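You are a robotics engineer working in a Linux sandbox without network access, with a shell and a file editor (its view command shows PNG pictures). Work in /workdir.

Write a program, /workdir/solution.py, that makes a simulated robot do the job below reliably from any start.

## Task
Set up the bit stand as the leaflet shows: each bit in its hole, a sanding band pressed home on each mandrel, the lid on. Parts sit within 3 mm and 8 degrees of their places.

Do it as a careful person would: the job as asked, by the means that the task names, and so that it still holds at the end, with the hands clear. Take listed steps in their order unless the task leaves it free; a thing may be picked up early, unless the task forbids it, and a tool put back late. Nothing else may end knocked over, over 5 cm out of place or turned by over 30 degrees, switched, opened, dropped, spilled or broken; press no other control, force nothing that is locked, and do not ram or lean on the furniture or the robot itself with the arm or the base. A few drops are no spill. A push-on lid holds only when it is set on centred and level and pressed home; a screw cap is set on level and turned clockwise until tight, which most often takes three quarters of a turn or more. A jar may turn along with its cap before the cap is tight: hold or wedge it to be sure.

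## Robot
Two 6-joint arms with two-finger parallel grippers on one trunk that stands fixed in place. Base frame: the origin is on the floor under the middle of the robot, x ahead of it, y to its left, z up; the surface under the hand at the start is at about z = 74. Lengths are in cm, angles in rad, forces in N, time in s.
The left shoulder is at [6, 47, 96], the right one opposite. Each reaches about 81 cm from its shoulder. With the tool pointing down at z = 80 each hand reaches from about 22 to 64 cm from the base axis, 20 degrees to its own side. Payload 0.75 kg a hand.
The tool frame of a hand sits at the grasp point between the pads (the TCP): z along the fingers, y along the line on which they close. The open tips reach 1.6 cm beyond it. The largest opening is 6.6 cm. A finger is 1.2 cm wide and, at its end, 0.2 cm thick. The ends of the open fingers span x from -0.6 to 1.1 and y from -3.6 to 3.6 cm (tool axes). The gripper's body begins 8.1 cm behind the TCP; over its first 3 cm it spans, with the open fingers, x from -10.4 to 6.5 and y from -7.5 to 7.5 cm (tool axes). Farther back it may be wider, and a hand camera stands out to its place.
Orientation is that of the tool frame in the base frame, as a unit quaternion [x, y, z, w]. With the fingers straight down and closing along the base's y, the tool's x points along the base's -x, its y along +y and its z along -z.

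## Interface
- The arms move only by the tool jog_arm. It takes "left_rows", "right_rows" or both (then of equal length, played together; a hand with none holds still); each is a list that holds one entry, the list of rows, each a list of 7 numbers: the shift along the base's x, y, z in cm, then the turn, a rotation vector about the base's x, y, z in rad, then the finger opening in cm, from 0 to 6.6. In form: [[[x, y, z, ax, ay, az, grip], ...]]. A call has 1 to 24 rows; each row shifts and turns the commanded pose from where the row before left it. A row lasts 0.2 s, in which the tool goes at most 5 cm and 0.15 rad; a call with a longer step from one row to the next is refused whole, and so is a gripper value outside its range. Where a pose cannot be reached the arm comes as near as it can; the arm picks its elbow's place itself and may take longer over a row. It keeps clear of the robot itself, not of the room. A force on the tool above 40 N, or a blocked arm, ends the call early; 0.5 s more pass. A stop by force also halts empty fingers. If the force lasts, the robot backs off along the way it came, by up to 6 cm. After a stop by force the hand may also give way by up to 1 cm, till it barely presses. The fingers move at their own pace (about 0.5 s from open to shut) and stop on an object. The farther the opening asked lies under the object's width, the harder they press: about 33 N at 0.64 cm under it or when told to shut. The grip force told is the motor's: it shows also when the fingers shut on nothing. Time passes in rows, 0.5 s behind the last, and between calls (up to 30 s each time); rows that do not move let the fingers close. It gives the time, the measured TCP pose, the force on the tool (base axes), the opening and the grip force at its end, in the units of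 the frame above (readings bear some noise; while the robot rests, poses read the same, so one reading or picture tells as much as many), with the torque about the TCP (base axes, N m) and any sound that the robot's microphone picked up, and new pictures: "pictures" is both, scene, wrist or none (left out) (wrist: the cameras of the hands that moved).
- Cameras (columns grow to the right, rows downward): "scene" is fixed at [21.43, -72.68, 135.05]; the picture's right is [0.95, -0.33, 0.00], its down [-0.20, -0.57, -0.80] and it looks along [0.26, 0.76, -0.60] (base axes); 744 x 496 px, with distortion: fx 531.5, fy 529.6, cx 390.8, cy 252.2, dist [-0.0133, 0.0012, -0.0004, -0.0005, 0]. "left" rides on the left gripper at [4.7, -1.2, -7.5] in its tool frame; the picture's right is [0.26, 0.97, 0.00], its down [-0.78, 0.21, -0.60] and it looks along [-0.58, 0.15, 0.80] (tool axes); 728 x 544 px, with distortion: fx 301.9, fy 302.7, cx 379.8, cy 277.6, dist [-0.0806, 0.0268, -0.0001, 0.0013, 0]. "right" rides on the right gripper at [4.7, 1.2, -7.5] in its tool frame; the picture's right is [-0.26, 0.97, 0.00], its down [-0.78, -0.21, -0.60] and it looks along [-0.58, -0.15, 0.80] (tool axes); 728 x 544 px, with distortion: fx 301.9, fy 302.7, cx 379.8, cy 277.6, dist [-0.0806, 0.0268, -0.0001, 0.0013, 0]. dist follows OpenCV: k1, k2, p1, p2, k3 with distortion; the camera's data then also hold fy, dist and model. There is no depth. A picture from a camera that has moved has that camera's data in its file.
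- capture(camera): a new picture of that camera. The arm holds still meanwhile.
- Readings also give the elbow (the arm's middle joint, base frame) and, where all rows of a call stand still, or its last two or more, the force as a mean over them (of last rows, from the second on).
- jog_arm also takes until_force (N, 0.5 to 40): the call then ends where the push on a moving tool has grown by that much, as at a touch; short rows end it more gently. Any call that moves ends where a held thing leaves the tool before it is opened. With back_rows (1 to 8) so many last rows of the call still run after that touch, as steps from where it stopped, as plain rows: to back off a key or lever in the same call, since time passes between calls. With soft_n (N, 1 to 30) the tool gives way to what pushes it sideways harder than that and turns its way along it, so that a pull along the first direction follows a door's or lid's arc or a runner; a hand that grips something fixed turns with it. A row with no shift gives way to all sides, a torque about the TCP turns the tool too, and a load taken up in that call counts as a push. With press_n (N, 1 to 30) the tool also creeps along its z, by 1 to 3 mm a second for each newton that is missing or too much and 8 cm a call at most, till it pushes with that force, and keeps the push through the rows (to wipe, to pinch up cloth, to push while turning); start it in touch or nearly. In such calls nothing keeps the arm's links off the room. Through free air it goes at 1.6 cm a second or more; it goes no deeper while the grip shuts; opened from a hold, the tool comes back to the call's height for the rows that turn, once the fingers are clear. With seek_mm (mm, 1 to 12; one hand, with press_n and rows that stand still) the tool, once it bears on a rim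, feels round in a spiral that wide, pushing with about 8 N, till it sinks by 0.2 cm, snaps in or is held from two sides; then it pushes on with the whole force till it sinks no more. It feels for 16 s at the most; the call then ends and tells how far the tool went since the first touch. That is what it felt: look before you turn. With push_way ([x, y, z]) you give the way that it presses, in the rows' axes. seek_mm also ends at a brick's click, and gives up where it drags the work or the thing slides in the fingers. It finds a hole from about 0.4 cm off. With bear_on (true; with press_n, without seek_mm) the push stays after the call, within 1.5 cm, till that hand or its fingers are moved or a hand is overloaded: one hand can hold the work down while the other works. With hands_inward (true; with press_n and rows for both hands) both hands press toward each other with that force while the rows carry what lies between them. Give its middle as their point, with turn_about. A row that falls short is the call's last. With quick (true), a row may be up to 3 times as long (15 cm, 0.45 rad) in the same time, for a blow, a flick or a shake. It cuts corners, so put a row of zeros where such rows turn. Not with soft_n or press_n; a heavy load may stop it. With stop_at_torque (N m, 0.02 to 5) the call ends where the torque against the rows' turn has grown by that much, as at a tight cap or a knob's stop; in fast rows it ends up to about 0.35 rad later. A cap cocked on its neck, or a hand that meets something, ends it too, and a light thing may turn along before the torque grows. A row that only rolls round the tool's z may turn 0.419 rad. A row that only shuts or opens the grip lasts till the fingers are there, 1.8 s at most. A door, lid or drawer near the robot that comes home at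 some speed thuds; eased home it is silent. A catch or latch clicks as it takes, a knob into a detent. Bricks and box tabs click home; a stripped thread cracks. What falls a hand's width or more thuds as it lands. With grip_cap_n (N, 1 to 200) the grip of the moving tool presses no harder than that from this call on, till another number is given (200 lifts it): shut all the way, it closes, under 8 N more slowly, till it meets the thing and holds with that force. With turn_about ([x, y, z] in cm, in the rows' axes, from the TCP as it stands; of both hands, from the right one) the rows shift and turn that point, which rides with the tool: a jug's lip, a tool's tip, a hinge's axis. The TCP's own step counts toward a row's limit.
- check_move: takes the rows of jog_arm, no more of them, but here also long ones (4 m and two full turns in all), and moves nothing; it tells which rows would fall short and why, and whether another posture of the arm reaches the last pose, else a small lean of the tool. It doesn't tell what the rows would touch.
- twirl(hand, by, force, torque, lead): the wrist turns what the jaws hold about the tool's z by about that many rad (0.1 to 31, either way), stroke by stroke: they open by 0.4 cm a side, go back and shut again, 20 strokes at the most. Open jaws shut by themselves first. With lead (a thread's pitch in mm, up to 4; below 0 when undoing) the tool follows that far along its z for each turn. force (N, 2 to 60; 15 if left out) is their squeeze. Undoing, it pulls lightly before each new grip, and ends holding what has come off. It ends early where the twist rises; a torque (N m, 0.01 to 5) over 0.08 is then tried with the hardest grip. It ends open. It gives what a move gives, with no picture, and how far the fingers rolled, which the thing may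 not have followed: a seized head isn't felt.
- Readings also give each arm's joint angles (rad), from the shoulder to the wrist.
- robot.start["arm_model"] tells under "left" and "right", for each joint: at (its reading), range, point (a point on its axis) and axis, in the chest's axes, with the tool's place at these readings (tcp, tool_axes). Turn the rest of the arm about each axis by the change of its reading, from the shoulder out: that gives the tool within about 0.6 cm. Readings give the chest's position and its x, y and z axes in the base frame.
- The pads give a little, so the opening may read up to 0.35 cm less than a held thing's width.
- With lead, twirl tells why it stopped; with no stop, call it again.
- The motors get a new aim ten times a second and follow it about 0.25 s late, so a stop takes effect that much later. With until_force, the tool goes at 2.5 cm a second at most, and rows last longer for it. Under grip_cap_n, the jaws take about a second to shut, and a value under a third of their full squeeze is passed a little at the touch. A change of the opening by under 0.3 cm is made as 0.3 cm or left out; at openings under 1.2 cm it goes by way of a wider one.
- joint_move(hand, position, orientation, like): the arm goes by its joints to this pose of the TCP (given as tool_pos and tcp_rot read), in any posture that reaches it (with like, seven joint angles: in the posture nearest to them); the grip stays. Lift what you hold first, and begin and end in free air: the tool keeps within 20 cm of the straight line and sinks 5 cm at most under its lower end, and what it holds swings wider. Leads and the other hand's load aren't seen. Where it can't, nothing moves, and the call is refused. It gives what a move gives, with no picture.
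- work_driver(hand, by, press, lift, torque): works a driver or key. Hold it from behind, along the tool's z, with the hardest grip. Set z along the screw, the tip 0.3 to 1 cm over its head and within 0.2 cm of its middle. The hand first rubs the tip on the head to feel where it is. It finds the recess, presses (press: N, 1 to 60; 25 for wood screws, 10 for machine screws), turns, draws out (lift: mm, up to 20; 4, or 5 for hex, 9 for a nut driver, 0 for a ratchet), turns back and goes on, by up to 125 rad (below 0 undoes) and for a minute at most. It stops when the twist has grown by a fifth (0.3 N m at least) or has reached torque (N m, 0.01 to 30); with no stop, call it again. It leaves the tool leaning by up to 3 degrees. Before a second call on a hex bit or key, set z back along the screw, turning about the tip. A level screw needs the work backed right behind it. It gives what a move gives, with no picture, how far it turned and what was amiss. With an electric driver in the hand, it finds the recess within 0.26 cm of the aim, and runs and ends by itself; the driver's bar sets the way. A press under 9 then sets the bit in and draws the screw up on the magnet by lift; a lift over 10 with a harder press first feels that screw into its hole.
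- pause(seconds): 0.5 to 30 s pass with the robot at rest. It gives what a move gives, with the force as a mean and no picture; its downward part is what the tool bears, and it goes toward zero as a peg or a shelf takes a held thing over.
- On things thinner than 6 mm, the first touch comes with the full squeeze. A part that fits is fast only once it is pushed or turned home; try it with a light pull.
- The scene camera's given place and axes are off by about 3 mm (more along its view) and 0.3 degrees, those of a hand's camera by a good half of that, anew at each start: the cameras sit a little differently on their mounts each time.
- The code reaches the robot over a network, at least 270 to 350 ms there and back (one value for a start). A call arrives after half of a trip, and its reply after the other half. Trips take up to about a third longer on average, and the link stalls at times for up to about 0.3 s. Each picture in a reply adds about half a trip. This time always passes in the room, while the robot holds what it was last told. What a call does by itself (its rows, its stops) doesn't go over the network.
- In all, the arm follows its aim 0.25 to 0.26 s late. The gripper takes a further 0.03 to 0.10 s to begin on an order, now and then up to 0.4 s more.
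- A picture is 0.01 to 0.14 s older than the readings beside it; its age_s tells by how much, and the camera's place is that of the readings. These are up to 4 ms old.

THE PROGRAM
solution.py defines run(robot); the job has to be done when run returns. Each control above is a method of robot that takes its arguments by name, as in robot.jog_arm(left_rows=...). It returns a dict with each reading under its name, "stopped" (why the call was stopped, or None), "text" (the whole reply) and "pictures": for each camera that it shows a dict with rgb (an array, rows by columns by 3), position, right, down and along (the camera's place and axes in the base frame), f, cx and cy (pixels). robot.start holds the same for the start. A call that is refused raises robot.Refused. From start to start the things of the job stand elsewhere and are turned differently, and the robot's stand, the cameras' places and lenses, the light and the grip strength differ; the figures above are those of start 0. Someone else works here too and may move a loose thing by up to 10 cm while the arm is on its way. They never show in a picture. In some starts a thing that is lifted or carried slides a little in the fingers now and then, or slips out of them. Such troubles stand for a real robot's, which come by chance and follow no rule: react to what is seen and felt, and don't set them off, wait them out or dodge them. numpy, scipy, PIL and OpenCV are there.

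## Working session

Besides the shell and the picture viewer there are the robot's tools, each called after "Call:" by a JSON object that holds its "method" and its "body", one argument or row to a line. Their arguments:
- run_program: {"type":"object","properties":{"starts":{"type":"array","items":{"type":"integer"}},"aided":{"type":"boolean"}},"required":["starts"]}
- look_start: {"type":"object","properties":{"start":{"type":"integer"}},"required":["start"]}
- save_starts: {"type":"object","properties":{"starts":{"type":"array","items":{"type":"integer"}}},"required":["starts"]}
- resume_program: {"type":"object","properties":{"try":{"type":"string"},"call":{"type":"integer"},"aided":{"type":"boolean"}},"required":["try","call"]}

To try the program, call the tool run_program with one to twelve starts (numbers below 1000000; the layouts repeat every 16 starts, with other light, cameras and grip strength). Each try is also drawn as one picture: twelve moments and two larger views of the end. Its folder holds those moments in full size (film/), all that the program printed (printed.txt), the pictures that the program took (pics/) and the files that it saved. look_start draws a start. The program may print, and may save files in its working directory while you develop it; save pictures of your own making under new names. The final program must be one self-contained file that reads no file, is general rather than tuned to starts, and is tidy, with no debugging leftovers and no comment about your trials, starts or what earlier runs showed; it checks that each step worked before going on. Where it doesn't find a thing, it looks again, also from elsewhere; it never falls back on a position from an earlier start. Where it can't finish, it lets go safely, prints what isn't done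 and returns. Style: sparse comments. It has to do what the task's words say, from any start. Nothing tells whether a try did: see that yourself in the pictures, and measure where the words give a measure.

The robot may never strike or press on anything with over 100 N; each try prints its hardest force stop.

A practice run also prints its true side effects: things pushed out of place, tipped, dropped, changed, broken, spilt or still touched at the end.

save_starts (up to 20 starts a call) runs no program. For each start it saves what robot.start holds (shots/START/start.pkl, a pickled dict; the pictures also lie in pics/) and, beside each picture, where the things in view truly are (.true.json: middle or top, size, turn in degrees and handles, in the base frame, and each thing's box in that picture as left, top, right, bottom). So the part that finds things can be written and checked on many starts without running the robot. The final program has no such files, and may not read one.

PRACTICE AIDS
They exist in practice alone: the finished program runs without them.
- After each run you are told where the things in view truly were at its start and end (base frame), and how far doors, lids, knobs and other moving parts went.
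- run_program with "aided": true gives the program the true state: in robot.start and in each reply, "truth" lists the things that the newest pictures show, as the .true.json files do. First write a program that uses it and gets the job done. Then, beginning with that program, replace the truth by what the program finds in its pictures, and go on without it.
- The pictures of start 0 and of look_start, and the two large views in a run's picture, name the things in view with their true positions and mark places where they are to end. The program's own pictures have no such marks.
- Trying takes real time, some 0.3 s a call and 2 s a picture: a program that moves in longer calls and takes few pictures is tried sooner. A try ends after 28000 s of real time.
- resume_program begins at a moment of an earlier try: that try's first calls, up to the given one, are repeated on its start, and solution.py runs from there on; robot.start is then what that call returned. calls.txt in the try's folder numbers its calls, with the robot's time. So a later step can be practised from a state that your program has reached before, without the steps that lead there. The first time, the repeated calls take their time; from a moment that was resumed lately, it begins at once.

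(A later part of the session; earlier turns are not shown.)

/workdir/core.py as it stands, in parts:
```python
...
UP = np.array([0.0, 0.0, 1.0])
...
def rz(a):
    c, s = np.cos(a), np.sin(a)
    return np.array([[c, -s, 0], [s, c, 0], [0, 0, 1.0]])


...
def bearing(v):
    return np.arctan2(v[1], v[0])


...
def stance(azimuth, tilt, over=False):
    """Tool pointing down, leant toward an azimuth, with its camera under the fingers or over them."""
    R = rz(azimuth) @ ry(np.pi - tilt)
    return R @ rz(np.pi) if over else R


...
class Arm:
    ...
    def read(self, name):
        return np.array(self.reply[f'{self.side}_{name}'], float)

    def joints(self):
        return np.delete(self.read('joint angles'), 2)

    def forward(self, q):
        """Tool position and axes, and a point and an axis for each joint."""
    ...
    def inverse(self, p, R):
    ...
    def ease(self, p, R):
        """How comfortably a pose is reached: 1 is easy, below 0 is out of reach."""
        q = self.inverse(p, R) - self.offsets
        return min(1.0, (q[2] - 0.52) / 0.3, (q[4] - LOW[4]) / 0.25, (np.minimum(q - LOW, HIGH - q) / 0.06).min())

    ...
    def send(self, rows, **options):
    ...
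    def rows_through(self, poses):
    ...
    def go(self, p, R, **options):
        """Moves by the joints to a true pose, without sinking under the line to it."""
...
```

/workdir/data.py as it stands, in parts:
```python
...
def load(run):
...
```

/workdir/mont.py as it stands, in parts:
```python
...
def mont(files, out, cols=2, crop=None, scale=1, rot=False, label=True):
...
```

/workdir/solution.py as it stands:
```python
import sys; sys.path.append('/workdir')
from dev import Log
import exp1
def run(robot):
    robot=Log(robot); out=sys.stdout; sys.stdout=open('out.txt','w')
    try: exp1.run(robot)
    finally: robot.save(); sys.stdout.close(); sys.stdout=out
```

```bash
cd /workdir && ls v | head -100; ls runs/002_start3/pics | head -40; ls runs/007_start0/pics | wc -l; cat zoom.py mont.py
```

```text
a.png
b.png
c.png
sc0.png
sc1.png
sc2.png
sc3.png
000_left.json
000_left.png
000_right.json
000_right.png
000_scene.json
000_scene.png
58
import cv2, numpy as np
def zoom(f,box,s=6,gamma=0.6,grid=10):
    im=cv2.imread(f) if isinstance(f,str) else f
    x0,y0,x1,y1=box
    c=im[max(y0,0):y1,max(x0,0):x1]; x0=max(x0,0); y0=max(y0,0)
    c=(255*(c/255.)**gamma).astype(np.uint8)
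    c=cv2.resize(c,None,fx=s,fy=s,interpolation=cv2.INTER_CUBIC)
    if grid:
      for x in range(-(-x0//grid)*grid,x1,grid):
        X=int((x-x0+.5)*s); cv2.line(c,(X,0),(X,5),(0,255,255),1)
        if x%(2*grid)==0: cv2.putText(c,str(x),(X-12,18),0,0.4,(0,255,255),1)
      for y in range(-(-y0//grid)*grid,y1,grid):
        Y=int((y-y0+.5)*s); cv2.line(c,(0,Y),(5,Y),(0,255,255),1)
        if y%(2*grid)==0: cv2.putText(c,str(y),(7,Y+4),0,0.4,(0,255,255),1)
    return c
import cv2, numpy as np, sys
def mont(files, out, cols=2, crop=None, scale=1, rot=False, label=True):
    ims=[]
    for f in files:
        im=cv2.imread(f) if isinstance(f,str) else f
        if crop: im=im[crop[1]:crop[3],crop[0]:crop[2]]
        if rot: im=im[::-1,::-1]
        im=cv2.resize(im,None,fx=scale,fy=scale,interpolation=cv2.INTER_CUBIC if scale>=1 else cv2.INTER_AREA)
        if label and isinstance(f,str): cv2.putText(im,f.split('/')[-1][:-4],(3,14),0,0.45,(0,255,255),1)
        ims.append(im)
    h=max(i.shape[0] for i in ims); w=max(i.shape[1] for i in ims)
    rows=(len(ims)+cols-1)//cols
    M=np.zeros((rows*h,cols*w,3),np.uint8)
    for k,im in enumerate(ims):
        M[k//cols*h:k//cols*h+im.shape[0],k%cols*w:k%cols*w+im.shape[1]]=im
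    cv2.imwrite(out,M)
```

```bash
cd /workdir && python - <<'E'
import json
for s in range(16):
    T={}
    for c in ('scene','left','right'):
        for t in json.load(open(f'shots/{s}/pics/000_{c}.true.json'))['things']: T[t['name']]=t
    def f(n):
        t=T.get(n)
        return '      --       ' if t is None else '%4.0f,%4.0f,%4.0f%s'%(t['centre'][0],t['centre'][1],t['yaw'],'*' if t['centre'][2]>75 and 'band' in n else ('^' if 'sanding' in n and t['tilt']<45 else ' '))
    print('%2d'%s,*[f(n) for n in ['bit stand base','bit board','bit stand lid','band board','brown sanding band','yellow sanding band','pink sanding band','blue sanding band']],sep='|', end=' ')
    print(T.get('bit stand lid',{}).get('foot_top_z'),[n for n in T if n not in ['bit stand base','bit board','bit stand lid','band board','brown sanding band','yellow sanding band','pink sanding band','blue sanding band'] and 'bit' not in n and 'mandrel' not in n])
E
```

```text
 0|  52,   5, 120 |  49,  27, -92 |  50, -31, -84 |  47, -31, -84 |  47,  -9, -19 |  56, -18,  22 |  40, -38, 148*|  63, -11,  -5  [74.8, 80.6] []
 1|  46,   3, 119 |  50,  32, -84 |  54, -25,  75 |  51, -22, -90 |  57,  -7,  48 |  46,  -9,  26 |  34,  -8,  -2 |  31, -34, -70  [74.8, 80.6] []
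 2|  53,   9,-123 |  55,  33, -91 |  60, -15,  64 |  56, -22, -90 |  39, -14, -52 |  48, -38, -68 |  49, -19, 170*|  36,  -7, 115  [74.8, 80.6] []
 3|  51,   5, -91 |  51,  27,-106 |  54, -21,  61 |  50, -25, -95 |  55, -40,  70 |  41,   0,-133 |  44,  -8, -68 |  50, -36,  80  [74.8, 80.6] []
 4|  52,   7,-157 |  52,  32,-104 |  52, -27, -91 |      --       |  51,  -6, 117 |  47, -13, -86 |  32,  -6,-166 |  37,  -6,-120  [74.8, 80.6] []
 5|  48,   2, -34 |  51,  26, -81 |  53, -32, -97 |  49, -28, -85 |  35, -10,  22 |  53, -20, 103*|  43, -21,-142*|  49, -11,  46  [74.8, 80.6] []
 6|  48,   2,   8 |  49,  27, -81 |  53, -26, -88 |  50, -26, -88 |  43, -40, 111 |  47, -18,  -7*|  43, -16,  -2^|  51, -12,  26  [74.8, 80.6] []
 7|  47,  14, 139 |  50,  36, -97 |  53, -22, -62 |  49, -17, -92 |  58,   7, -76 |  50,  -1, -91 |  50,   2,   8 |  54,   1,-159  [74.8, 80.6] []
 8|  52,  16, 145 |  53,  37, -96 |  54, -14,  72 |  51, -17, -90 |  55,   4,  74 |  43,  -1, 123 |  46, -19,-109*|  50,   0, -86  [74.8, 80.6] []
 9|  52,   1,-164 |  51,  27, -92 |  54, -28, -89 |  51, -28, -89 |  60, -14,  28 |  41,  17,  99 |  63, -33, 139 |  55,  -9, 145  [74.8, 80.6] []
10|  52,   4,  58 |  50,  27, -89 |  47, -33, 179 |  52, -27, -94 |  42, -11, 123 |  38, -19,-124 |  57,  -7, -80 |  41,  -3, -77  [74.0, 81.2] []
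11|  47,  11, -92 |  51,  31, -81 |  53, -28,  77 |  49, -26, -89 |  50,  -6,-155 |  56,  13,  96 |  47,  -6, -55 |  46, -13, -23  [74.8, 80.6] []
12|  51,   0, -96 |  50,  32, -87 |  56, -26, 165 |  51, -22, -90 |  60,  -5,-137 |  54,  15, -15 |  35, -31, 125 |  31, -38,-155  [74.8, 80.6] []
13|  49,   5,  37 |  52,  27, -86 |  55, -33, 103 |  53, -28, -94 |  50,  -7,   3 |  33, -18,   8 |  60,  -8,  17 |  36, -36,-180  [74.8, 80.6] []
14|  49,   0,   7 |  49,  26, -90 |  54, -27, -89 |  51, -27, -89 |  48, -10, -33 |      --       |  40, -15,  84 |  42, -12,-117  [74.8, 80.6] []
15|  51,   9,-124 |  51,  32, -92 |  48, -20,  15 |  49, -22, -90 |  48,  -3, -78 |  32, -32, -58 |  46,  -7,  72 |  52, -40,-135  [74.8, 80.6] []
```

```bash
cd /workdir && ls runs/*/pics | grep -c png; python - <<'E'
from mont import mont
import glob
f=sorted(glob.glob('runs/015_start14/d0*.png'))
mont(f[:3]+f[4:7],'v/a.png',cols=2,label=True)
E
```

```text
275
```

View /workdir/v/a.png

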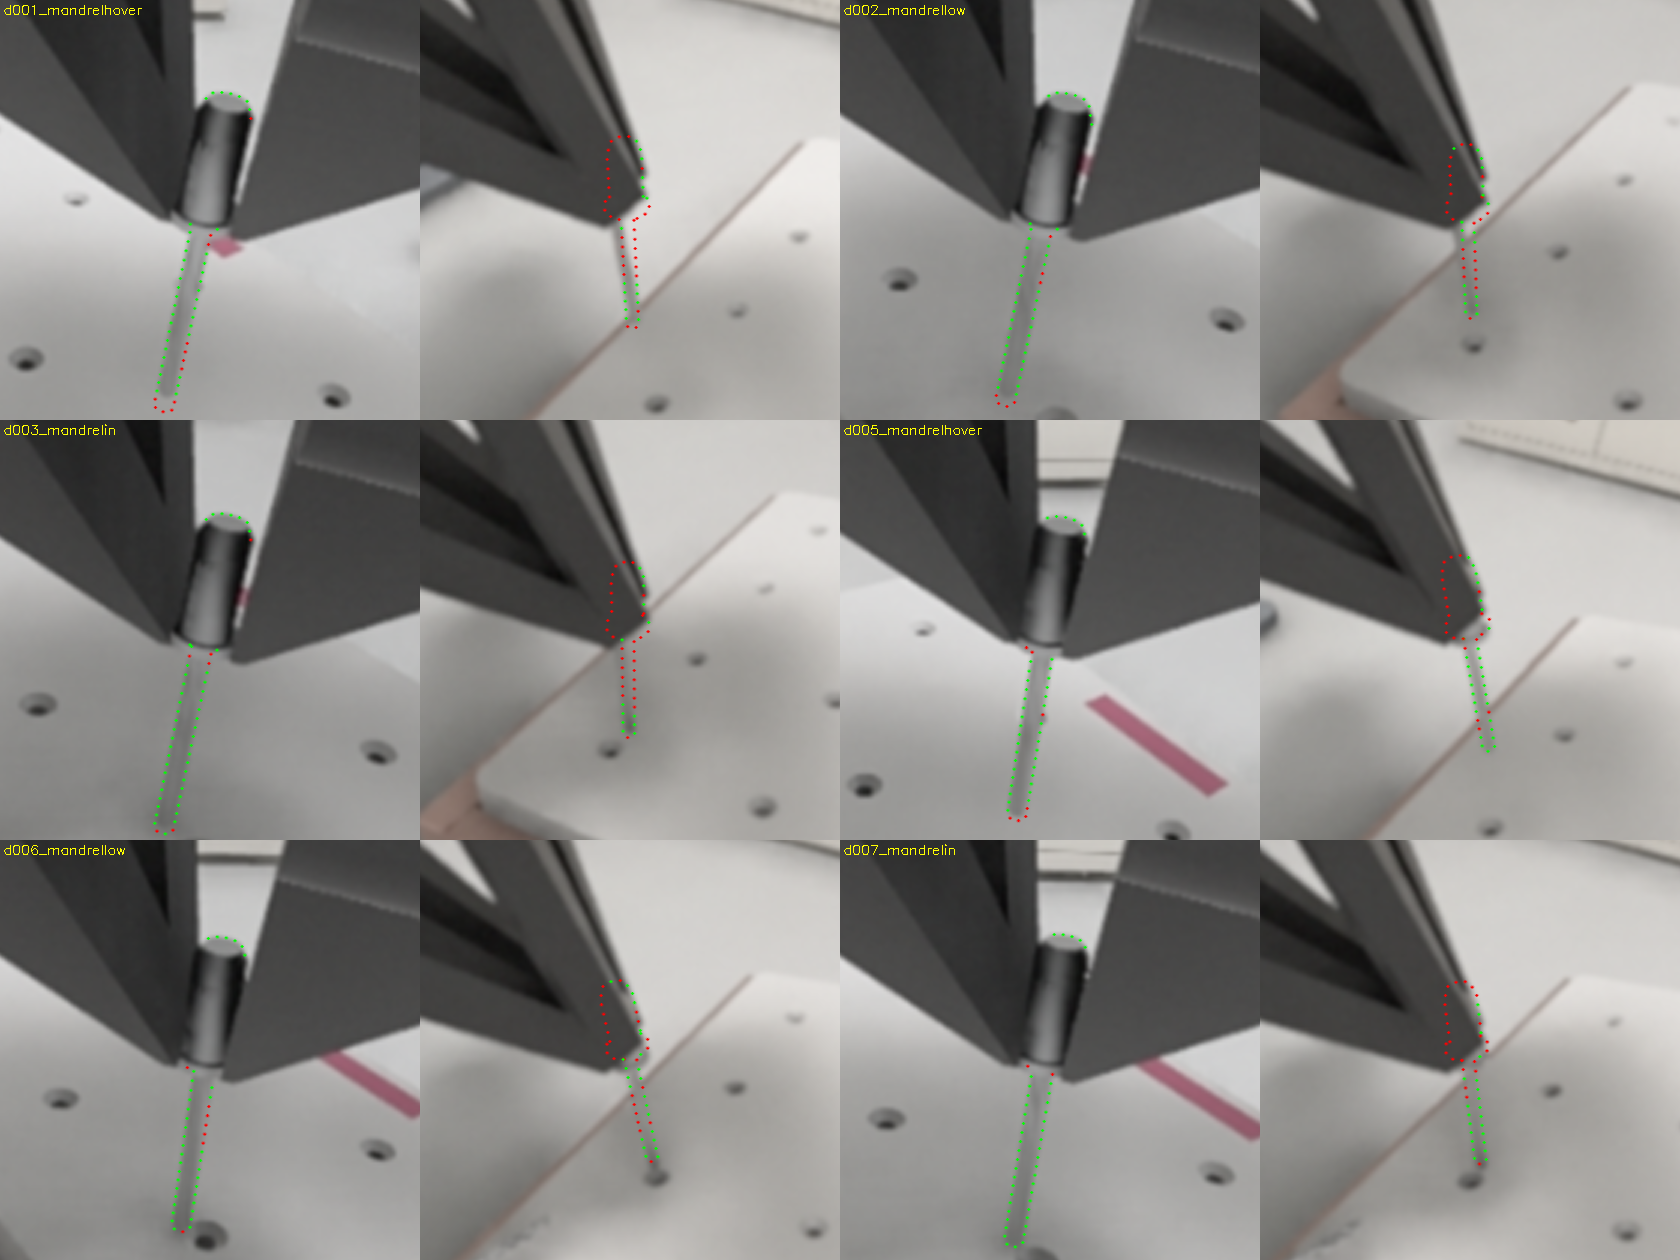

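```bash
cd /workdir && cat kin.py; for r in 003_start3 004_start3 005_start13 006_start13 008_start13 009_start13 010_start13 012_start13; do echo == $r; wc -l runs/$r/calls.txt; grep -c pause runs/$r/calls.txt; done; cat runs/005_start13/solution.py | head -50
```

```text
import numpy as np
from scipy.spatial.transform import Rotation as Rot
def rz(a): c,s=np.cos(a),np.sin(a); return np.array([[c,-s,0],[s,c,0],[0,0,1.]])
def ry(a): c,s=np.cos(a),np.sin(a); return np.array([[c,0,s],[0,1.,0],[-s,0,c]])
def rx(a): c,s=np.cos(a),np.sin(a); return np.array([[1.,0,0],[0,c,-s],[0,s,c]])
UP=np.array([5.955,0,30.]); L2=30.; LT=19.972
L1=np.linalg.norm(UP); A1=np.arctan2(UP[0],UP[2])
LO=np.array([-3.054,-1.815,0.035,-3.054,-1.83,-3.054]); HI=np.array([3.054,1.2217,3.106,3.054,2.199,3.054])
class Kin:
    def __init__(s,h,chest=(0,0,96)):
        s.s=-1 if h=='left' else 1
        s.S=np.array([6,-47*s.s,0])+np.array(chest)
    def fk(s,q,jac=False):
        R1=rz(s.s*q[0]); R2=R1@ry(q[1]); E=s.S+R2@UP; R3=R2@ry(q[2]); W=E+R3[:,2]*L2
        R4=R3@rz(s.s*q[3]); R5=R4@ry(q[4]); R=R5@rz(s.s*q[5]); p=W+R[:,2]*LT
        if not jac: return p,R
        ax=np.array([[0,0,s.s],R1[:,1],R1[:,1],s.s*R3[:,2],R4[:,1],s.s*R[:,2]]); pt=np.array([s.S,s.S,E,W,W,W])
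        return p,R,np.vstack([np.cross(ax,p-pt).T,ax.T])
    def ik(s,p,R):
        d=p-R[:,2]*LT-s.S; r=np.hypot(d[0],d[1]); D=np.linalg.norm(d)
        c=(D*D-L1*L1-L2*L2)/(2*L1*L2)
        if abs(c)>1: return None
        e=np.arccos(c); a=np.arctan2(d[1],d[0])
        q2=np.arctan2(r,d[2])-np.arctan2(L2*np.sin(e),L1+L2*np.cos(e))-A1; q3=e+A1
        M=(rz(a)@ry(q2+q3)).T@R
        return np.array([s.s*a,q2,q3,s.s*np.arctan2(M[1,2],M[0,2]),np.arccos(np.clip(M[2,2],-1,1)),s.s*np.arctan2(M[2,1],-M[2,0])])
def ori(az,tilt,flip=False):
    R=rz(np.radians(az))@ry(np.pi-np.radians(tilt))
    return R@rz(np.pi) if flip else R
== 003_start3
22 runs/003_start3/calls.txt
0
== 004_start3
118 runs/004_start3/calls.txt
2
== 005_start13
15 runs/005_start13/calls.txt
3
== 006_start13
55 runs/006_start13/calls.txt
0
== 008_start13
216 runs/008_start13/calls.txt
0
== 009_start13
48 runs/009_start13/calls.txt
0
== 010_start13
62 runs/010_start13/calls.txt
0
== 012_start13
248 runs/012_start13/calls.txt
0
import sys; sys.path.append('/workdir')
from dev import *
np.set_printoptions(precision=1,suppress=True,linewidth=200)
def run(robot):
    robot=Log(robot)
    L=Arm(robot,'left'); Rr=Arm(robot,'right')
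    L.R=ori(0,0); Rr.R=ori(0,0)
    def show(t,A=L):
        h=A.h; p=np.array(A.r[h+'_tool_pos']); R=Rot.from_quat(A.r[h+'_tcp_rot']).as_matrix()
        print(t,'cmd',(A.p-P)*10,'pos',(p-P)*10,'dq',(A.q()-A.qc)*1000,'F',A.r[h+'_contact_force'],A.r[h+'_ft_torque'])
    Rr.go([35,-30,100],ori(0,0))
    P=np.array([42,-3,82.]); O=ori(-54,33)
    L.go(P+[0,0,8],O); show('above')
    L.go(P,O); show('arrive')
    for i in range(6): L.path([L.qc]); show('null')
    for i in range(3): L.path([L.qc]*5); show('null5')
    for i in range(3): L.r=robot.pause(seconds=1); show('pause')
    for rep in range(3):
      for amp in (1.5,):
        qs=[L.k.ik(P,O)+np.array([.3,1,.4,.5,.5,.5])*0.02*amp*(-1)**i*(1-i/12) for i in range(13)]
        L.path(qs); show('dither')
    for ax in range(3):
        for i in range(8):
            d=np.zeros(3); d[ax]=-0.05; L.go(L.p+d,O); show('step%d'%ax)
    L.grip=0
    L.go(P+[0,0,-4],O); show('low')
    for i in range(16):
        L.go(L.p+[0,0,-0.5],O); show('down')
    for i in range(8):
        L.go(L.p+[0,0,1],O); show('up')
    robot.save()
```

```bash
cd /workdir && python - <<'E'
import pickle
log=pickle.load(open('runs/012_start13/log.pkl','rb'))
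for n,kw,r,tag in log[5:7]:
    print(n,{k:v for k,v in r.items() if k not in('pictures','truth','text','arm_model')}); print(r['text'])
E
```

```text
jog_arm {'stopped': None, 'time_s': 11.8, 'left_tool_pos': [43.96, 10.0, 83.75], 'left_tcp_rot': [0.363, 0.89, -0.105, 0.256], 'left_contact_force': [-0.1, -0.3, 2.4], 'left_ft_torque': [0.1, 0.1, -0.02], 'left_grip_width': 6.59, 'left_grasp_force': 0.1, 'left_joint angles': [0.771, 0.485, 0.0, 1.777, 0.007, 0.319, -0.007], 'left_elbow': [19.8, 33.61, 119.8], 'right_tool_pos': [29.71, -29.85, 99.98], 'right_tcp_rot': [-0.002, 1.0, -0.005, -0.01], 'right_contact_force': [2.7, 1.3, -0.1], 'right_ft_torque': [-0.04, 0.12, -0.03], 'right_grip_width': 6.59, 'right_grasp_force': 0.1, 'right_joint angles': [0.625, -0.182, 0.0, 1.976, 0.003, 1.37, 0.618], 'right_elbow': [6.31, -46.8, 126.59], "left joints allow a turn about the tool's z of": [2.967, -2.967], 'chest position': [-0.01, -0.01, 95.99], 'chest axes': [[1.0, 0.0, 0.0], [0.0, 1.0, 0.0], [0.0, 0.0, 1.0]]}
time_s: 11.8
left_tool_pos: [43.96, 10.0, 83.75]
left_tcp_rot: [0.363, 0.89, -0.105, 0.256]
left_contact_force: [-0.1, -0.3, 2.4]
left_ft_torque: [0.1, 0.1, -0.02]
left_grip_width: 6.59
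left_grasp_force: 0.1
left_joint angles: [0.771, 0.485, 0.0, 1.777, 0.007, 0.319, -0.007]
left_elbow: [19.8, 33.61, 119.8]
right_tool_pos: [29.71, -29.85, 99.98]
right_tcp_rot: [-0.002, 1.0, -0.005, -0.01]
right_contact_force: [2.7, 1.3, -0.1]
right_ft_torque: [-0.04, 0.12, -0.03]
right_grip_width: 6.59
right_grasp_force: 0.1
right_joint angles: [0.625, -0.182, 0.0, 1.976, 0.003, 1.37, 0.618]
right_elbow: [6.31, -46.8, 126.59]
left joints allow a turn about the tool's z of: [2.967, -2.967]
chest position: [-0.01, -0.01, 95.99]
chest axes: [[1.0, 0.0, 0.0], [0.0, 1.0, 0.0], [0.0, 0.0, 1.0]]
jog_arm {'stopped': None, 'time_s': 15.1, 'left_tool_pos': [43.71, 10.15, 84.44], 'left_tcp_rot': [0.362, 0.89, -0.106, 0.258], 'left_contact_force': [1.2, -0.9, 2.5], 'left_ft_torque': [0.12, 0.11, -0.05], 'left_grip_width': 6.59, 'left_grasp_force': 0.1, 'left_joint angles': [0.773, 0.463, 0.0, 1.789, 0.002, 0.325, -0.002], 'left_elbow': [19.41, 33.9, 120.21], 'right_tool_pos': [29.68, -29.87, 99.99], 'right_tcp_rot': [-0.003, 1.0, -0.005, -0.009], 'right_contact_force': [3.0, 2.3, 0.3], 'right_ft_torque': [-0.01, 0.07, -0.04], 'right_grip_width': 6.59, 'right_grasp_force': 0.1, 'right_joint angles': [0.625, -0.183, 0.0, 1.977, 0.003, 1.368, 0.618], 'right_elbow': [6.31, -46.8, 126.59], "left joints allow a turn about the tool's z of": [2.967, -2.967], 'chest position': [-0.01, -0.01, 95.99], 'chest axes': [[1.0, 0.0, 0.0], [0.0, 1.0, 0.0], [0.0, 0.0, 1.0]]}
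time_s: 15.1
left_tool_pos: [43.71, 10.15, 84.44]
left_tcp_rot: [0.362, 0.89, -0.106, 0.258]
left_contact_force: [1.2, -0.9, 2.5]
left_ft_torque: [0.12, 0.11, -0.05]
left_grip_width: 6.59
left_grasp_force: 0.1
left_joint angles: [0.773, 0.463, 0.0, 1.789, 0.002, 0.325, -0.002]
left_elbow: [19.41, 33.9, 120.21]
right_tool_pos: [29.68, -29.87, 99.99]
right_tcp_rot: [-0.003, 1.0, -0.005, -0.009]
right_contact_force: [3.0, 2.3, 0.3]
right_ft_torque: [-0.01, 0.07, -0.04]
right_grip_width: 6.59
right_grasp_force: 0.1
right_joint angles: [0.625, -0.183, 0.0, 1.977, 0.003, 1.368, 0.618]
right_elbow: [6.31, -46.8, 126.59]
left joints allow a turn about the tool's z of: [2.967, -2.967]
chest position: [-0.01, -0.01, 95.99]
chest axes: [[1.0, 0.0, 0.0], [0.0, 1.0, 0.0], [0.0, 0.0, 1.0]]
```

```bash
cd /workdir && python - <<'E'
import pickle, numpy as np
np.set_printoptions(precision=1,suppress=True,linewidth=200)
for run,lim in (('005_start13',16),('004_start3',200)):
  log=pickle.load(open(f'runs/{run}/log.pkl','rb'))
  print(run)
  idx=[i for i,l in enumerate(log) if l[0]=='pause']
  for i,(n,kw,r,tag) in enumerate(log[1:lim],1):
    if tag is None: continue
    if run[2]=='4' and not any(abs(i-j)<3 for j in idx): continue
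    h,qc,_=tag
    print(i,n,kw.get('seconds',''),r['time_s'],h,(np.delete(r[h+'_joint angles'],2)-qc)*1000,r[h+'_tool_pos'])
E
cat runs/008_start13/solution.py | tail -32
```

```text
from dev import *
np.set_printoptions(precision=1,suppress=True,linewidth=200)
def run(robot):
    robot=Log(robot)
    L=Arm(robot,'left'); Rr=Arm(robot,'right')
    L.R=ori(0,0); Rr.R=ori(0,0)
    Rr.go([30,-30,100],ori(0,0))
    rng=np.random.default_rng(0)
    pos=lambda:np.array(L.r['left_tool_pos'])
    for P,O in ((np.array([46,0,84.]),ori(-54,33)),(np.array([48,0,85.]),ori(-25,45,True))):
        L.go(P+[0,0,8],O)
        L.go(P,O); print('arrive',(pos()-P)*10,(L.q()-L.qc)*1000,L.qc)
        for mode in 'ABC':
          for t in range(4):
            T=P+rng.uniform(-.3,.3,3); hist=[]; last=np.zeros(3); boost=np.ones(3)
            for it in range(9):
                e=T-pos(); hist.append((e*10).round(1).tolist())
                if np.hypot(*e[:2])<0.03 and abs(e[2])<0.08: break
                if mode=='A': L.go(L.p+e,O)
                elif mode=='B':
                    p,R,J=L.k.fk(L.qc,True); dq=np.linalg.solve(J,np.r_[e,0,0,0])
                    s=np.sign(dq[:3])*(np.abs(J[:3,:3]*dq[:3]).max(0)>0.025)
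                    kick=np.where((s!=0)&(s!=last),s*np.array([.003,.012,.005]),0); last=np.where(s!=0,s,last)
                    A=(J@np.linalg.inv(J))
                    W=L.k.fk(L.qc,True)[2].copy(); W[:3,:3]=np.cross(W[3:,:3].T,-R[:,2]*LT).T+W[:3,:3]
                    L.go(L.p+e*0.8+W[:3,:3]@kick,O)
                else:
                    c=L.p+e; u=np.array([-0.5,0.2,0.8])
                    L.path([L.k.ik(c+u*f,O) for f in (1.2,1.2,.8,.4,0)])
            print(mode,len(hist)-1,hist)
        L.go(P+[0,0,8],O)
    robot.save()Traceback (most recent call last):
  File "<stdin>", line 4, in <module>
FileNotFoundError: [Errno 2] No such file or directory: 'runs/005_start13/log.pkl'
```

```bash
cd /workdir && cat > exp2.py <<'E'
from core import *
import pickle
np.set_printoptions(precision=1,suppress=True,linewidth=200)
def fine(a):
    q=a.joints(); p,R,pts,ax=a.forward(q); sh=np.array(a.reply['chest position'])-np.round(a.robot.start['chest position'],1)
    J=np.cross(ax,p-pts).T; Je=np.cross(ax,pts[2]-pts).T; Je[:,2:]=0
    A=np.vstack([np.eye(6)/.0004,J/.006,Je/.006]); b=np.r_[np.zeros(6),(a.read('tool_pos')-sh-p)/.006,(a.read('elbow')-sh-pts[2])/.006]
    return q+np.linalg.lstsq(A,b,rcond=None)[0]
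def run(robot):
    L,R=Arm(robot,'left'),Arm(robot,'right'); D=[]
    R.go(np.array([28,-30,100.]),stance(0,0))
    def rec(tag):
        c=L.inverse(L.aim_p,L.aim_R); D.append((tag,L.reply['time_s'],c,fine(L),L.read('tool_pos'),L.read('contact_force')))
    def cmd(qs,tag):
        L.send(L.rows_through([L.forward(q)[:2] for q in qs])); rec(tag)
    P=np.array([48,5,84.]); O=stance(-.8,.5)
    L.go(P+UP*8,O); L.go(P,O); rec('arrive')
    for s in (.5,1,2,4,8,16,30):
        L.reply=robot.pause(seconds=s); rec('pause')
    c=L.inverse(L.aim_p,L.aim_R)
    for j,st,n in ((1,.003,14),(2,.003,14),(0,.001,12),(4,.002,12)):
        for sg,m in ((1,n//2+3),(-1,n+3),(1,n)):
            for k in range(m):
                c=c+np.eye(6)[j]*st*sg; cmd([c],'j%d'%j)
    pickle.dump(D,open('D.pkl','wb'))
E
sed -i 's/exp1/exp2/g' solution.py
```

```text
(no output)
```

Call:
{"method": "run_program", "body": {
  "starts": [13],
  "aided": true
}}

```text
start 13: the program ran to its end; ended at 243 s after 164 calls; force stops 0; side effects: none; picture: runs/016_start13/film.png
truly, at the start (base frame, cm): bit stand base middle [48.9, 5.2, 75.3], turned 37.0 degrees; ceramic flame bit middle [54.2, 25.0, 77.1], turned -86.0 degrees; silicone polisher bit middle [50.4, 21.1, 77.2], turned -86.0 degrees; nylon brush bit middle [53.8, 28.6, 77.1], turned -86.0 degrees; band mandrel middle [49.9, 28.3, 77.0], turned -86.0 degrees; band mandrel middle [50.2, 24.7, 77.0], turned -86.0 degrees; band mandrel middle [53.6, 32.2, 77.0], turned -86.0 degrees; band mandrel middle [54.5, 21.4, 77.0], turned -86.0 degrees; bit stand lid middle [55.2, -33.1, 77.7], turned 103.0 degrees; brown sanding band middle [50.2, -7.3, 74.4], turned 3.0 degrees; yellow sanding band middle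 [33.1, -17.6, 74.4], turned 8.0 degrees; pink sanding band middle [60.4, -8.5, 74.4], turned 17.0 degrees; blue sanding band middle [36.5, -36.0, 74.4], turned -180.0 degrees; bit board middle [52.0, 26.6, 75.2], turned -86.0 degrees; band board middle [52.7, -27.9, 74.6], turned -94.0 degrees
truly, at the end (base frame, cm): bit stand base middle [48.9, 5.2, 75.3], turned 37.0 degrees; ceramic flame bit middle [54.2, 25.0, 77.1], turned -86.0 degrees; silicone polisher bit middle [50.4, 21.1, 77.2], turned -86.0 degrees; nylon brush bit middle [53.8, 28.6, 77.1], turned -86.0 degrees; band mandrel middle [49.9, 28.3, 77.0], turned -86.0 degrees; band mandrel middle [50.2, 24.7, 77.0], turned -86.0 degrees; band mandrel middle [53.6, 32.2, 77.0], turned -86.0 degrees; band mandrel middle [54.5, 21.4, 77.0], turned -86.0 degrees; bit stand lid middle [55.2, -33.1, 77.7], turned 103.0 degrees; brown sanding band middle [50.2, -7.3, 74.4], turned 3.0 degrees; yellow sanding band middle [33.1, -17.6, 74.4], turned 8.0 degrees; pink sanding band middle [60.4, -8.5, 74.4], turned 17.0 degrees; blue sanding band middle [36.5, -36.0, 74.4], turned -180.0 degrees; bit board middle [52.0, 26.6, 75.2], turned -86.0 degrees; bit stand leaflet middle [75.1, 4.3, 87.3], turned -84.0 degrees; band board middle [52.7, -27.9, 74.6], turned -94.0 degrees
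```

```bash
cd /workdir && cat > plot.py <<'E'
import cv2, numpy as np
COL=[(200,0,0),(0,130,0),(0,0,220),(0,140,220),(180,0,180),(120,120,0),(0,0,0)]
def panel(series,title='',w=520,h=330,line=True):
    im=np.full((h,w,3),255,np.uint8); X=np.concatenate([np.asarray(s[0],float) for s in series]); Y=np.concatenate([np.asarray(s[1],float) for s in series])
    x0,x1,y0,y1=X.min(),X.max()+1e-9,Y.min(),Y.max()+1e-9
    f=lambda x,y:(int(45+(x-x0)/(x1-x0)*(w-60)),int(h-25-(y-y0)/(y1-y0)*(h-45)))
    def ticks(a,b):
        s=10**np.floor(np.log10((b-a)/3)); s*=[m for m in (1,2,5,10) if (b-a)/(s*m)<9][0]; return np.arange(np.ceil(a/s)*s,b,s)
    for t in ticks(x0,x1): cv2.line(im,f(t,y0),f(t,y1),(225,225,225)); cv2.putText(im,'%g'%round(t,6),(f(t,y0)[0]-10,h-8),0,.38,0)
    for t in ticks(y0,y1): cv2.line(im,f(x0,t),f(x1,t),(225,225,225)); cv2.putText(im,'%g'%round(t,6),(2,f(x0,t)[1]+4),0,.38,0)
    for k,(x,y) in enumerate(series):
        P=[f(a,b) for a,b in zip(x,y)]
        for p in P: cv2.circle(im,p,2,COL[k%7],-1)
        if line:
            for p,q in zip(P,P[1:]): cv2.line(im,p,q,COL[k%7],1,cv2.LINE_AA)
    cv2.putText(im,title,(50,13),0,.45,0); return im
E
python - <<'E'
import pickle,numpy as np
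from plot import *; from mont import mont
np.set_printoptions(precision=1,suppress=True,linewidth=200)
D=pickle.load(open('runs/016_start13/D.pkl','rb'))
for tag,t,c,q,p,F in D[:8]: print(tag,t,(q-c)*1000,p*10,F)
print(D[0][2].round(2).tolist())
ims=[]
for j in (1,2,0,4):
    d=[x for x in D if x[0]=='j%d'%j]; c=np.array([x[2] for x in d]); q=np.array([x[3] for x in d])
    ims.append(panel([((c[:,j]-c[0,j])*1000,(q[:,j]-c[0,j])*1000)],'j%d q vs c'%(j+1)))
    ims.append(panel([(np.arange(len(d)),(q[:,k]-c[:,k])*1000) for k in range(6)],'dev'))
mont(ims,'v/a.png',cols=4,label=False,scale=.9)
E
```

```text
arrive 7.5 [ 0.4 -8.   1.2  1.1 17.5 -2.9] [479.9  49.3 844.3] [ 0.2 -1.5  1.8]
pause 8.9 [ 0.5 -7.6  1.9  1.2 16.5 -2.9] [479.8  49.3 843.8] [ 0.2 -1.2  2.3]
pause 10.8 [ 0.3 -7.5  4.   2.  16.5 -2.9] [479.4  49.8 843. ] [ 1.1 -0.8  1.4]
pause 13.7 [ 0.1 -6.9  4.8  1.9 16.4 -2.9] [479.3  50.1 842.2] [0.  0.3 0.9]
pause 18.5 [ 0.1 -5.4  5.8  1.9 16.2 -2.9] [479.   50.4 841.1] [ 0.3 -0.3  1.6]
pause 27.4 [ 0.1 -4.4  8.1  1.9 14.2 -4.9] [478.7  50.7 839.7] [-0.1  1.1  0.9]
pause 44.3 [-0.4 -1.6  8.9  2.4 14.  -4.9] [478.4  51.2 837.9] [ 0.3 -0.8  0.2]
pause 75.2 [-0.3 -0.   9.5  2.  13.1 -4.9] [478.1  51.6 837. ] [-0.5 -0.2  0.1]
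[0.78, 0.67, 1.39, 0.02, 0.56, -0.03]
```

View /workdir/v/a.png

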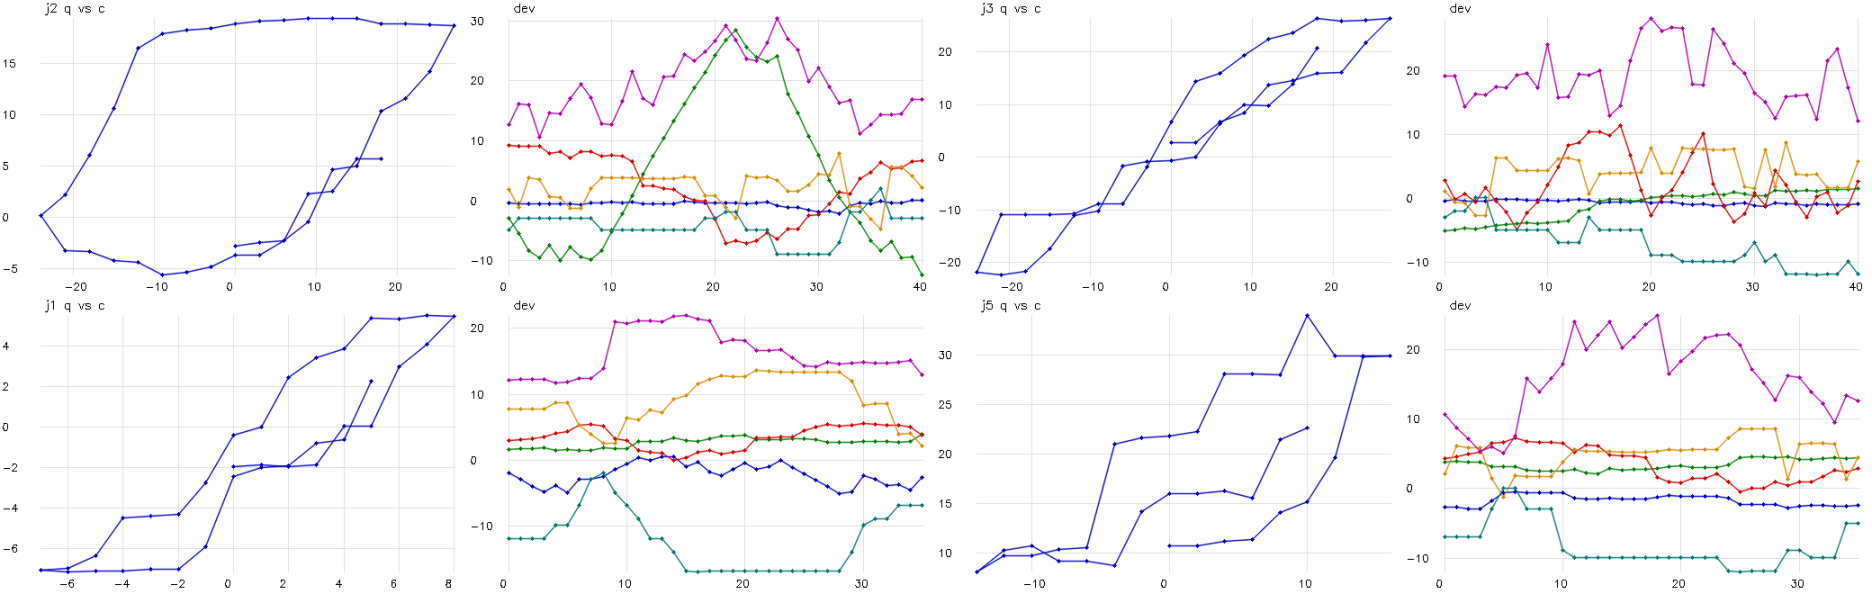

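```bash
cd /workdir && cat > exp3.py <<'E'
from core import *
import pickle
from exp2 import fine
def run(robot):
    L,R=Arm(robot,'left'),Arm(robot,'right'); D=[]
    R.go(np.array([28,-30,100.]),stance(0,0))
    def rec(tag):
        c=L.inverse(L.aim_p,L.aim_R); D.append((tag,L.reply['time_s'],c,fine(L),L.read('tool_pos'),L.read('contact_force'),L.aim_p))
    def row(r,tag,n=1): L.send([[*r,L.grip]]*n); rec(tag)
    P=np.array([48,5,84.]); O=stance(-.8,.5)
    L.go(P+UP*8,O); L.go(P,O)
    def rest(tag):
        for k in range(3): L.reply=robot.pause(seconds=30)
        rec(tag)
    rest('rest')
    T=rz(-.8)[:,1]
    for sg in (1,-1):
        for k in range(25): row(np.r_[T*.02*sg,0,0,0],'tan')
    rest('rest')
    for sg in (1,-1):
        for k in range(25): row(np.r_[0,0,0,O[:,2]*.001*sg],'roll')
    rest('rest')
    for sg in (1,-1):
        for k in range(25): row(np.r_[0,0,.1*sg,0,0,0],'z')
    rest('rest')
    rng=np.random.default_rng(0)
    for k in range(4):
        d=np.r_[rng.uniform(-1,1,3),rng.uniform(-.05,.05,3)*(k>1)]
        L.send([[*d,L.grip]]*3+[[*-d,L.grip]]*3); rest('rest')
    pickle.dump(D,open('D.pkl','wb'))
E
sed -i 's/exp2/exp3/g' solution.py
```

```text
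(no output)
```

Call:
{"method": "run_program", "body": {
  "starts": [13],
  "aided": true
}}

```text
start 13: the program ran to its end; ended at 919 s after 181 calls; force stops 0; side effects: none; picture: runs/017_start13/film.png
truly, at the start (base frame, cm): bit stand base middle [48.9, 5.2, 75.3], turned 37.0 degrees; ceramic flame bit middle [54.2, 25.0, 77.1], turned -86.0 degrees; silicone polisher bit middle [50.4, 21.1, 77.2], turned -86.0 degrees; nylon brush bit middle [53.8, 28.6, 77.1], turned -86.0 degrees; band mandrel middle [49.9, 28.3, 77.0], turned -86.0 degrees; band mandrel middle [50.2, 24.7, 77.0], turned -86.0 degrees; band mandrel middle [53.6, 32.2, 77.0], turned -86.0 degrees; band mandrel middle [54.5, 21.4, 77.0], turned -86.0 degrees; bit stand lid middle [55.2, -33.1, 77.7], turned 103.0 degrees; brown sanding band middle [50.2, -7.3, 74.4], turned 3.0 degrees; yellow sanding band middle [33.1, -17.6, 74.4], turned 8.0 degrees; pink sanding band middle [60.4, -8.5, 74.4], turned 17.0 degrees; blue sanding band middle [36.5, -36.0, 74.4], turned -180.0 degrees; bit board middle [52.0, 26.6, 75.2], turned -86.0 degrees; band board middle [52.7, -27.9, 74.6], turned -94.0 degrees
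truly, at the end (base frame, cm): bit stand base middle [48.9, 5.2, 75.3], turned 37.0 degrees; ceramic flame bit middle [54.2, 25.0, 77.1], turned -86.0 degrees; silicone polisher bit middle [50.4, 21.1, 77.2], turned -86.0 degrees; nylon brush bit middle [53.8, 28.6, 77.1], turned -86.0 degrees; band mandrel middle [49.9, 28.3, 77.0], turned -86.0 degrees; band mandrel middle [50.2, 24.7, 77.0], turned -86.0 degrees; band mandrel middle [53.6, 32.2, 77.0], turned -86.0 degrees; band mandrel middle [54.5, 21.4, 77.0], turned -86.0 degrees; bit stand lid middle [55.2, -33.1, 77.7], turned 103.0 degrees; brown sanding band middle [50.2, -7.3, 74.4], turned 3.0 degrees; yellow sanding band middle [33.1, -17.6, 74.4], turned 8.0 degrees; pink sanding band middle [60.4, -8.5, 74.4], turned 17.0 degrees; blue sanding band middle [36.5, -36.0, 74.4], turned -180.0 degrees; bit board middle [52.0, 26.6, 75.2], turned -86.0 degrees; bit stand leaflet middle [75.1, 4.3, 87.3], turned -84.0 degrees; band board middle [52.7, -27.9, 74.6], turned -94.0 degrees
```

```bash
cd /workdir && python - <<'E'
import pickle,numpy as np,glob
from plot import *; from mont import mont
np.set_printoptions(precision=1,suppress=True,linewidth=200)
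D=pickle.load(open(sorted(glob.glob('runs/*/D.pkl'))[-1],'rb'))
for tag,t,c,q,p,F,a in D:
    if tag=='rest': print(tag,t,(q-c)*1000,(p-a)*10,F)
ims=[]
for j in ('tan','roll','z'):
    d=[x for x in D if x[0]==j]; c=np.array([x[2] for x in d]); q=np.array([x[3] for x in d]); p=np.array([x[4] for x in d])
    ims.append(panel([(np.arange(len(d)),(q[:,k]-q[0,k])*1000) for k in range(6)],j+' q'))
    ims.append(panel([(np.arange(len(d)),(c[:,k]-c[0,k])*1000) for k in range(6)],'c'))
    ims.append(panel([(np.arange(len(d)),(p[:,k]-p[0,k])*10) for k in range(3)],'p'))
mont(ims,'v/a.png',cols=3,label=False,scale=.9)
E
```

```text
rest 100.1 [-0.1  0.1 10.1  2.  12.7 -4.9] [-4.1  3.6 -5.1] [0.5 0.7 0.5]
rest 246.9 [-1.3  4.6 -0.1  4.5 19.2 -8.9] [-2.7  2.7 -4.7] [0.  0.1 0.6]
rest 393.7 [-1.9  7.7 -6.9  3.5 27.  -8.9] [-2.1  3.  -4.7] [-1.  -0.4 -1. ]
rest 540.1 [-1.1  6.1 -2.7  3.6 23.4 -8.9] [-2.7  2.9 -5.1] [-0.4  0.4 -0.2]
rest 634.8 [-2.8 10.1 -5.8  6.  24.8 -9.9] [-2.1  3.2 -6.5] [ 0.  -0.5 -0.2]
rest 729.6 [ -3.    4.4  -2.7   6.2  26.7 -13.9] [-2.5  3.7 -4.3] [-0.4 -0.2  1.3]
rest 824.2 [ -4.   12.7 -10.2   7.8  26.  -15.9] [-1.   2.9 -6.6] [ 0.5 -1.4 -0.1]
rest 919.0 [-3.   9.  -2.3  3.8 16.1 -9.9] [-1.4  3.1 -6.1] [ 0.8  0.2 -0.7]
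```

View /workdir/v/a.png

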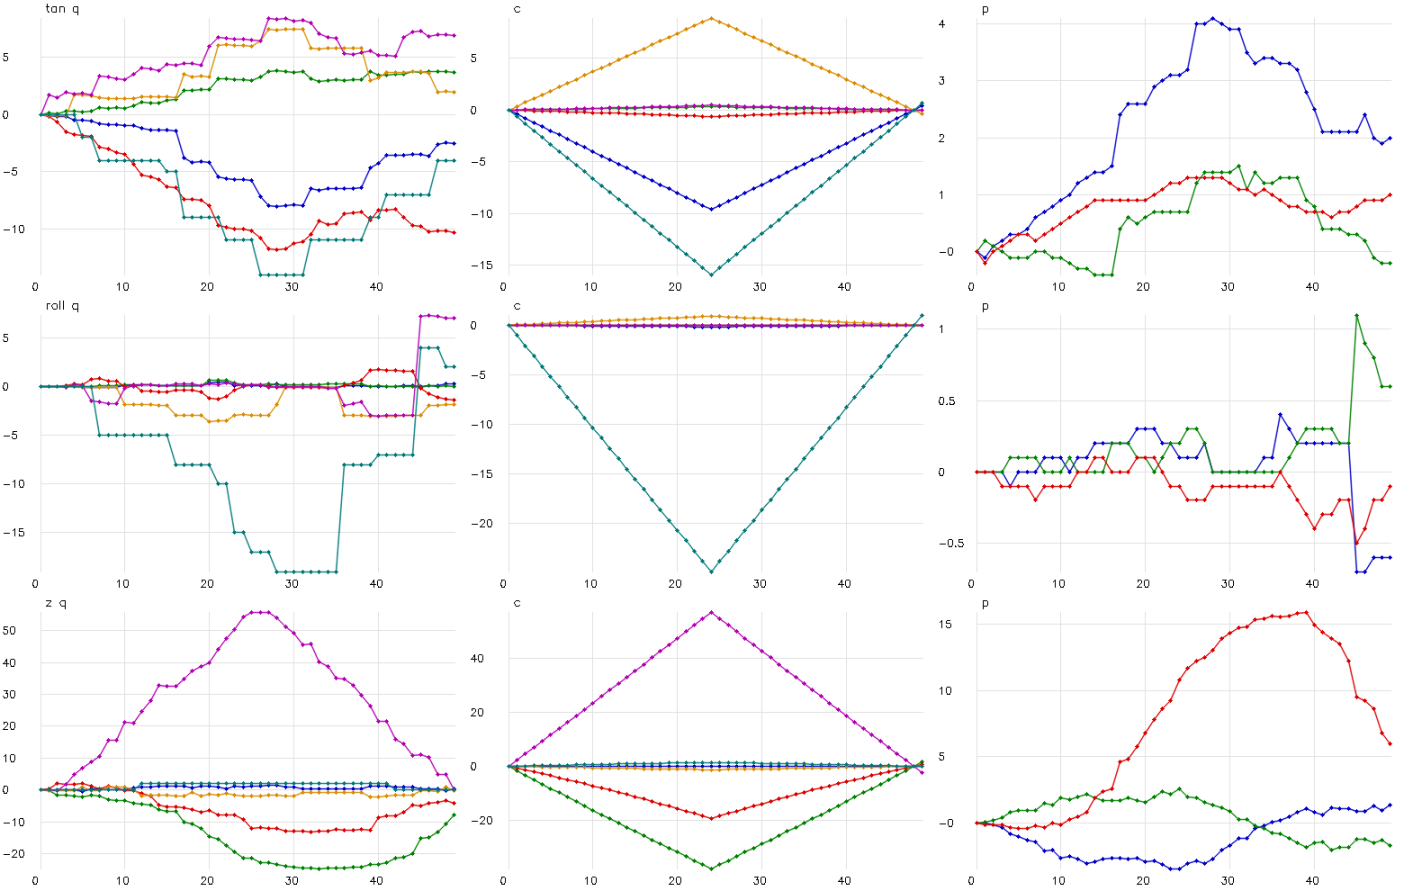

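```bash
cd /workdir && cat > exp4.py <<'E'
from core import *
import pickle
from exp2 import fine
def run(robot):
    A=Arm(robot,'left'),Arm(robot,'right'); D=[]
    rng=np.random.default_rng(int(robot.start['left_tool_pos'][0]*100))
    park=lambda a:a.go(np.array([28,-32*a.sign,100.]),stance(0,0))
    for a in A: park(a)
    for a in A:
        n=0
        while n<12:
            p=np.array([rng.uniform(32,58),rng.uniform(-8,36)*-a.sign,rng.uniform(85,88)]); az=bearing(p-a.shoulder)
            R=stance(az+rng.uniform(-.7,.7),rng.uniform(.1,.8),rng.random()<.3)
            if a.ease(p,R)<.6 or abs(a.inverse(p,R)[3])>1.5: continue
            n+=1; a.go(a.aim_p+UP*6,a.aim_R); a.go(p+UP*6,R); a.go(p,R); c=a.inverse(a.aim_p,a.aim_R)
            for k in range(4):
                s=rng.choice([-1,1],6) if k%2==0 else -s
                amp=np.array([.02,.03,.03,.04,.04,.04]); qs=[c-s*amp*t for t in (.5,1,1,.66,.4,.2,.1,0)]
                a.send(a.rows_through([a.forward(q)[:2] for q in qs])); D.append((a.side,c,s,fine(a)))
        a.go(a.aim_p+UP*6,a.aim_R); park(a)
    pickle.dump(D,open('D.pkl','wb'))
E
sed -i 's/exp3/exp4/g' solution.py
```

```text
(no output)
```

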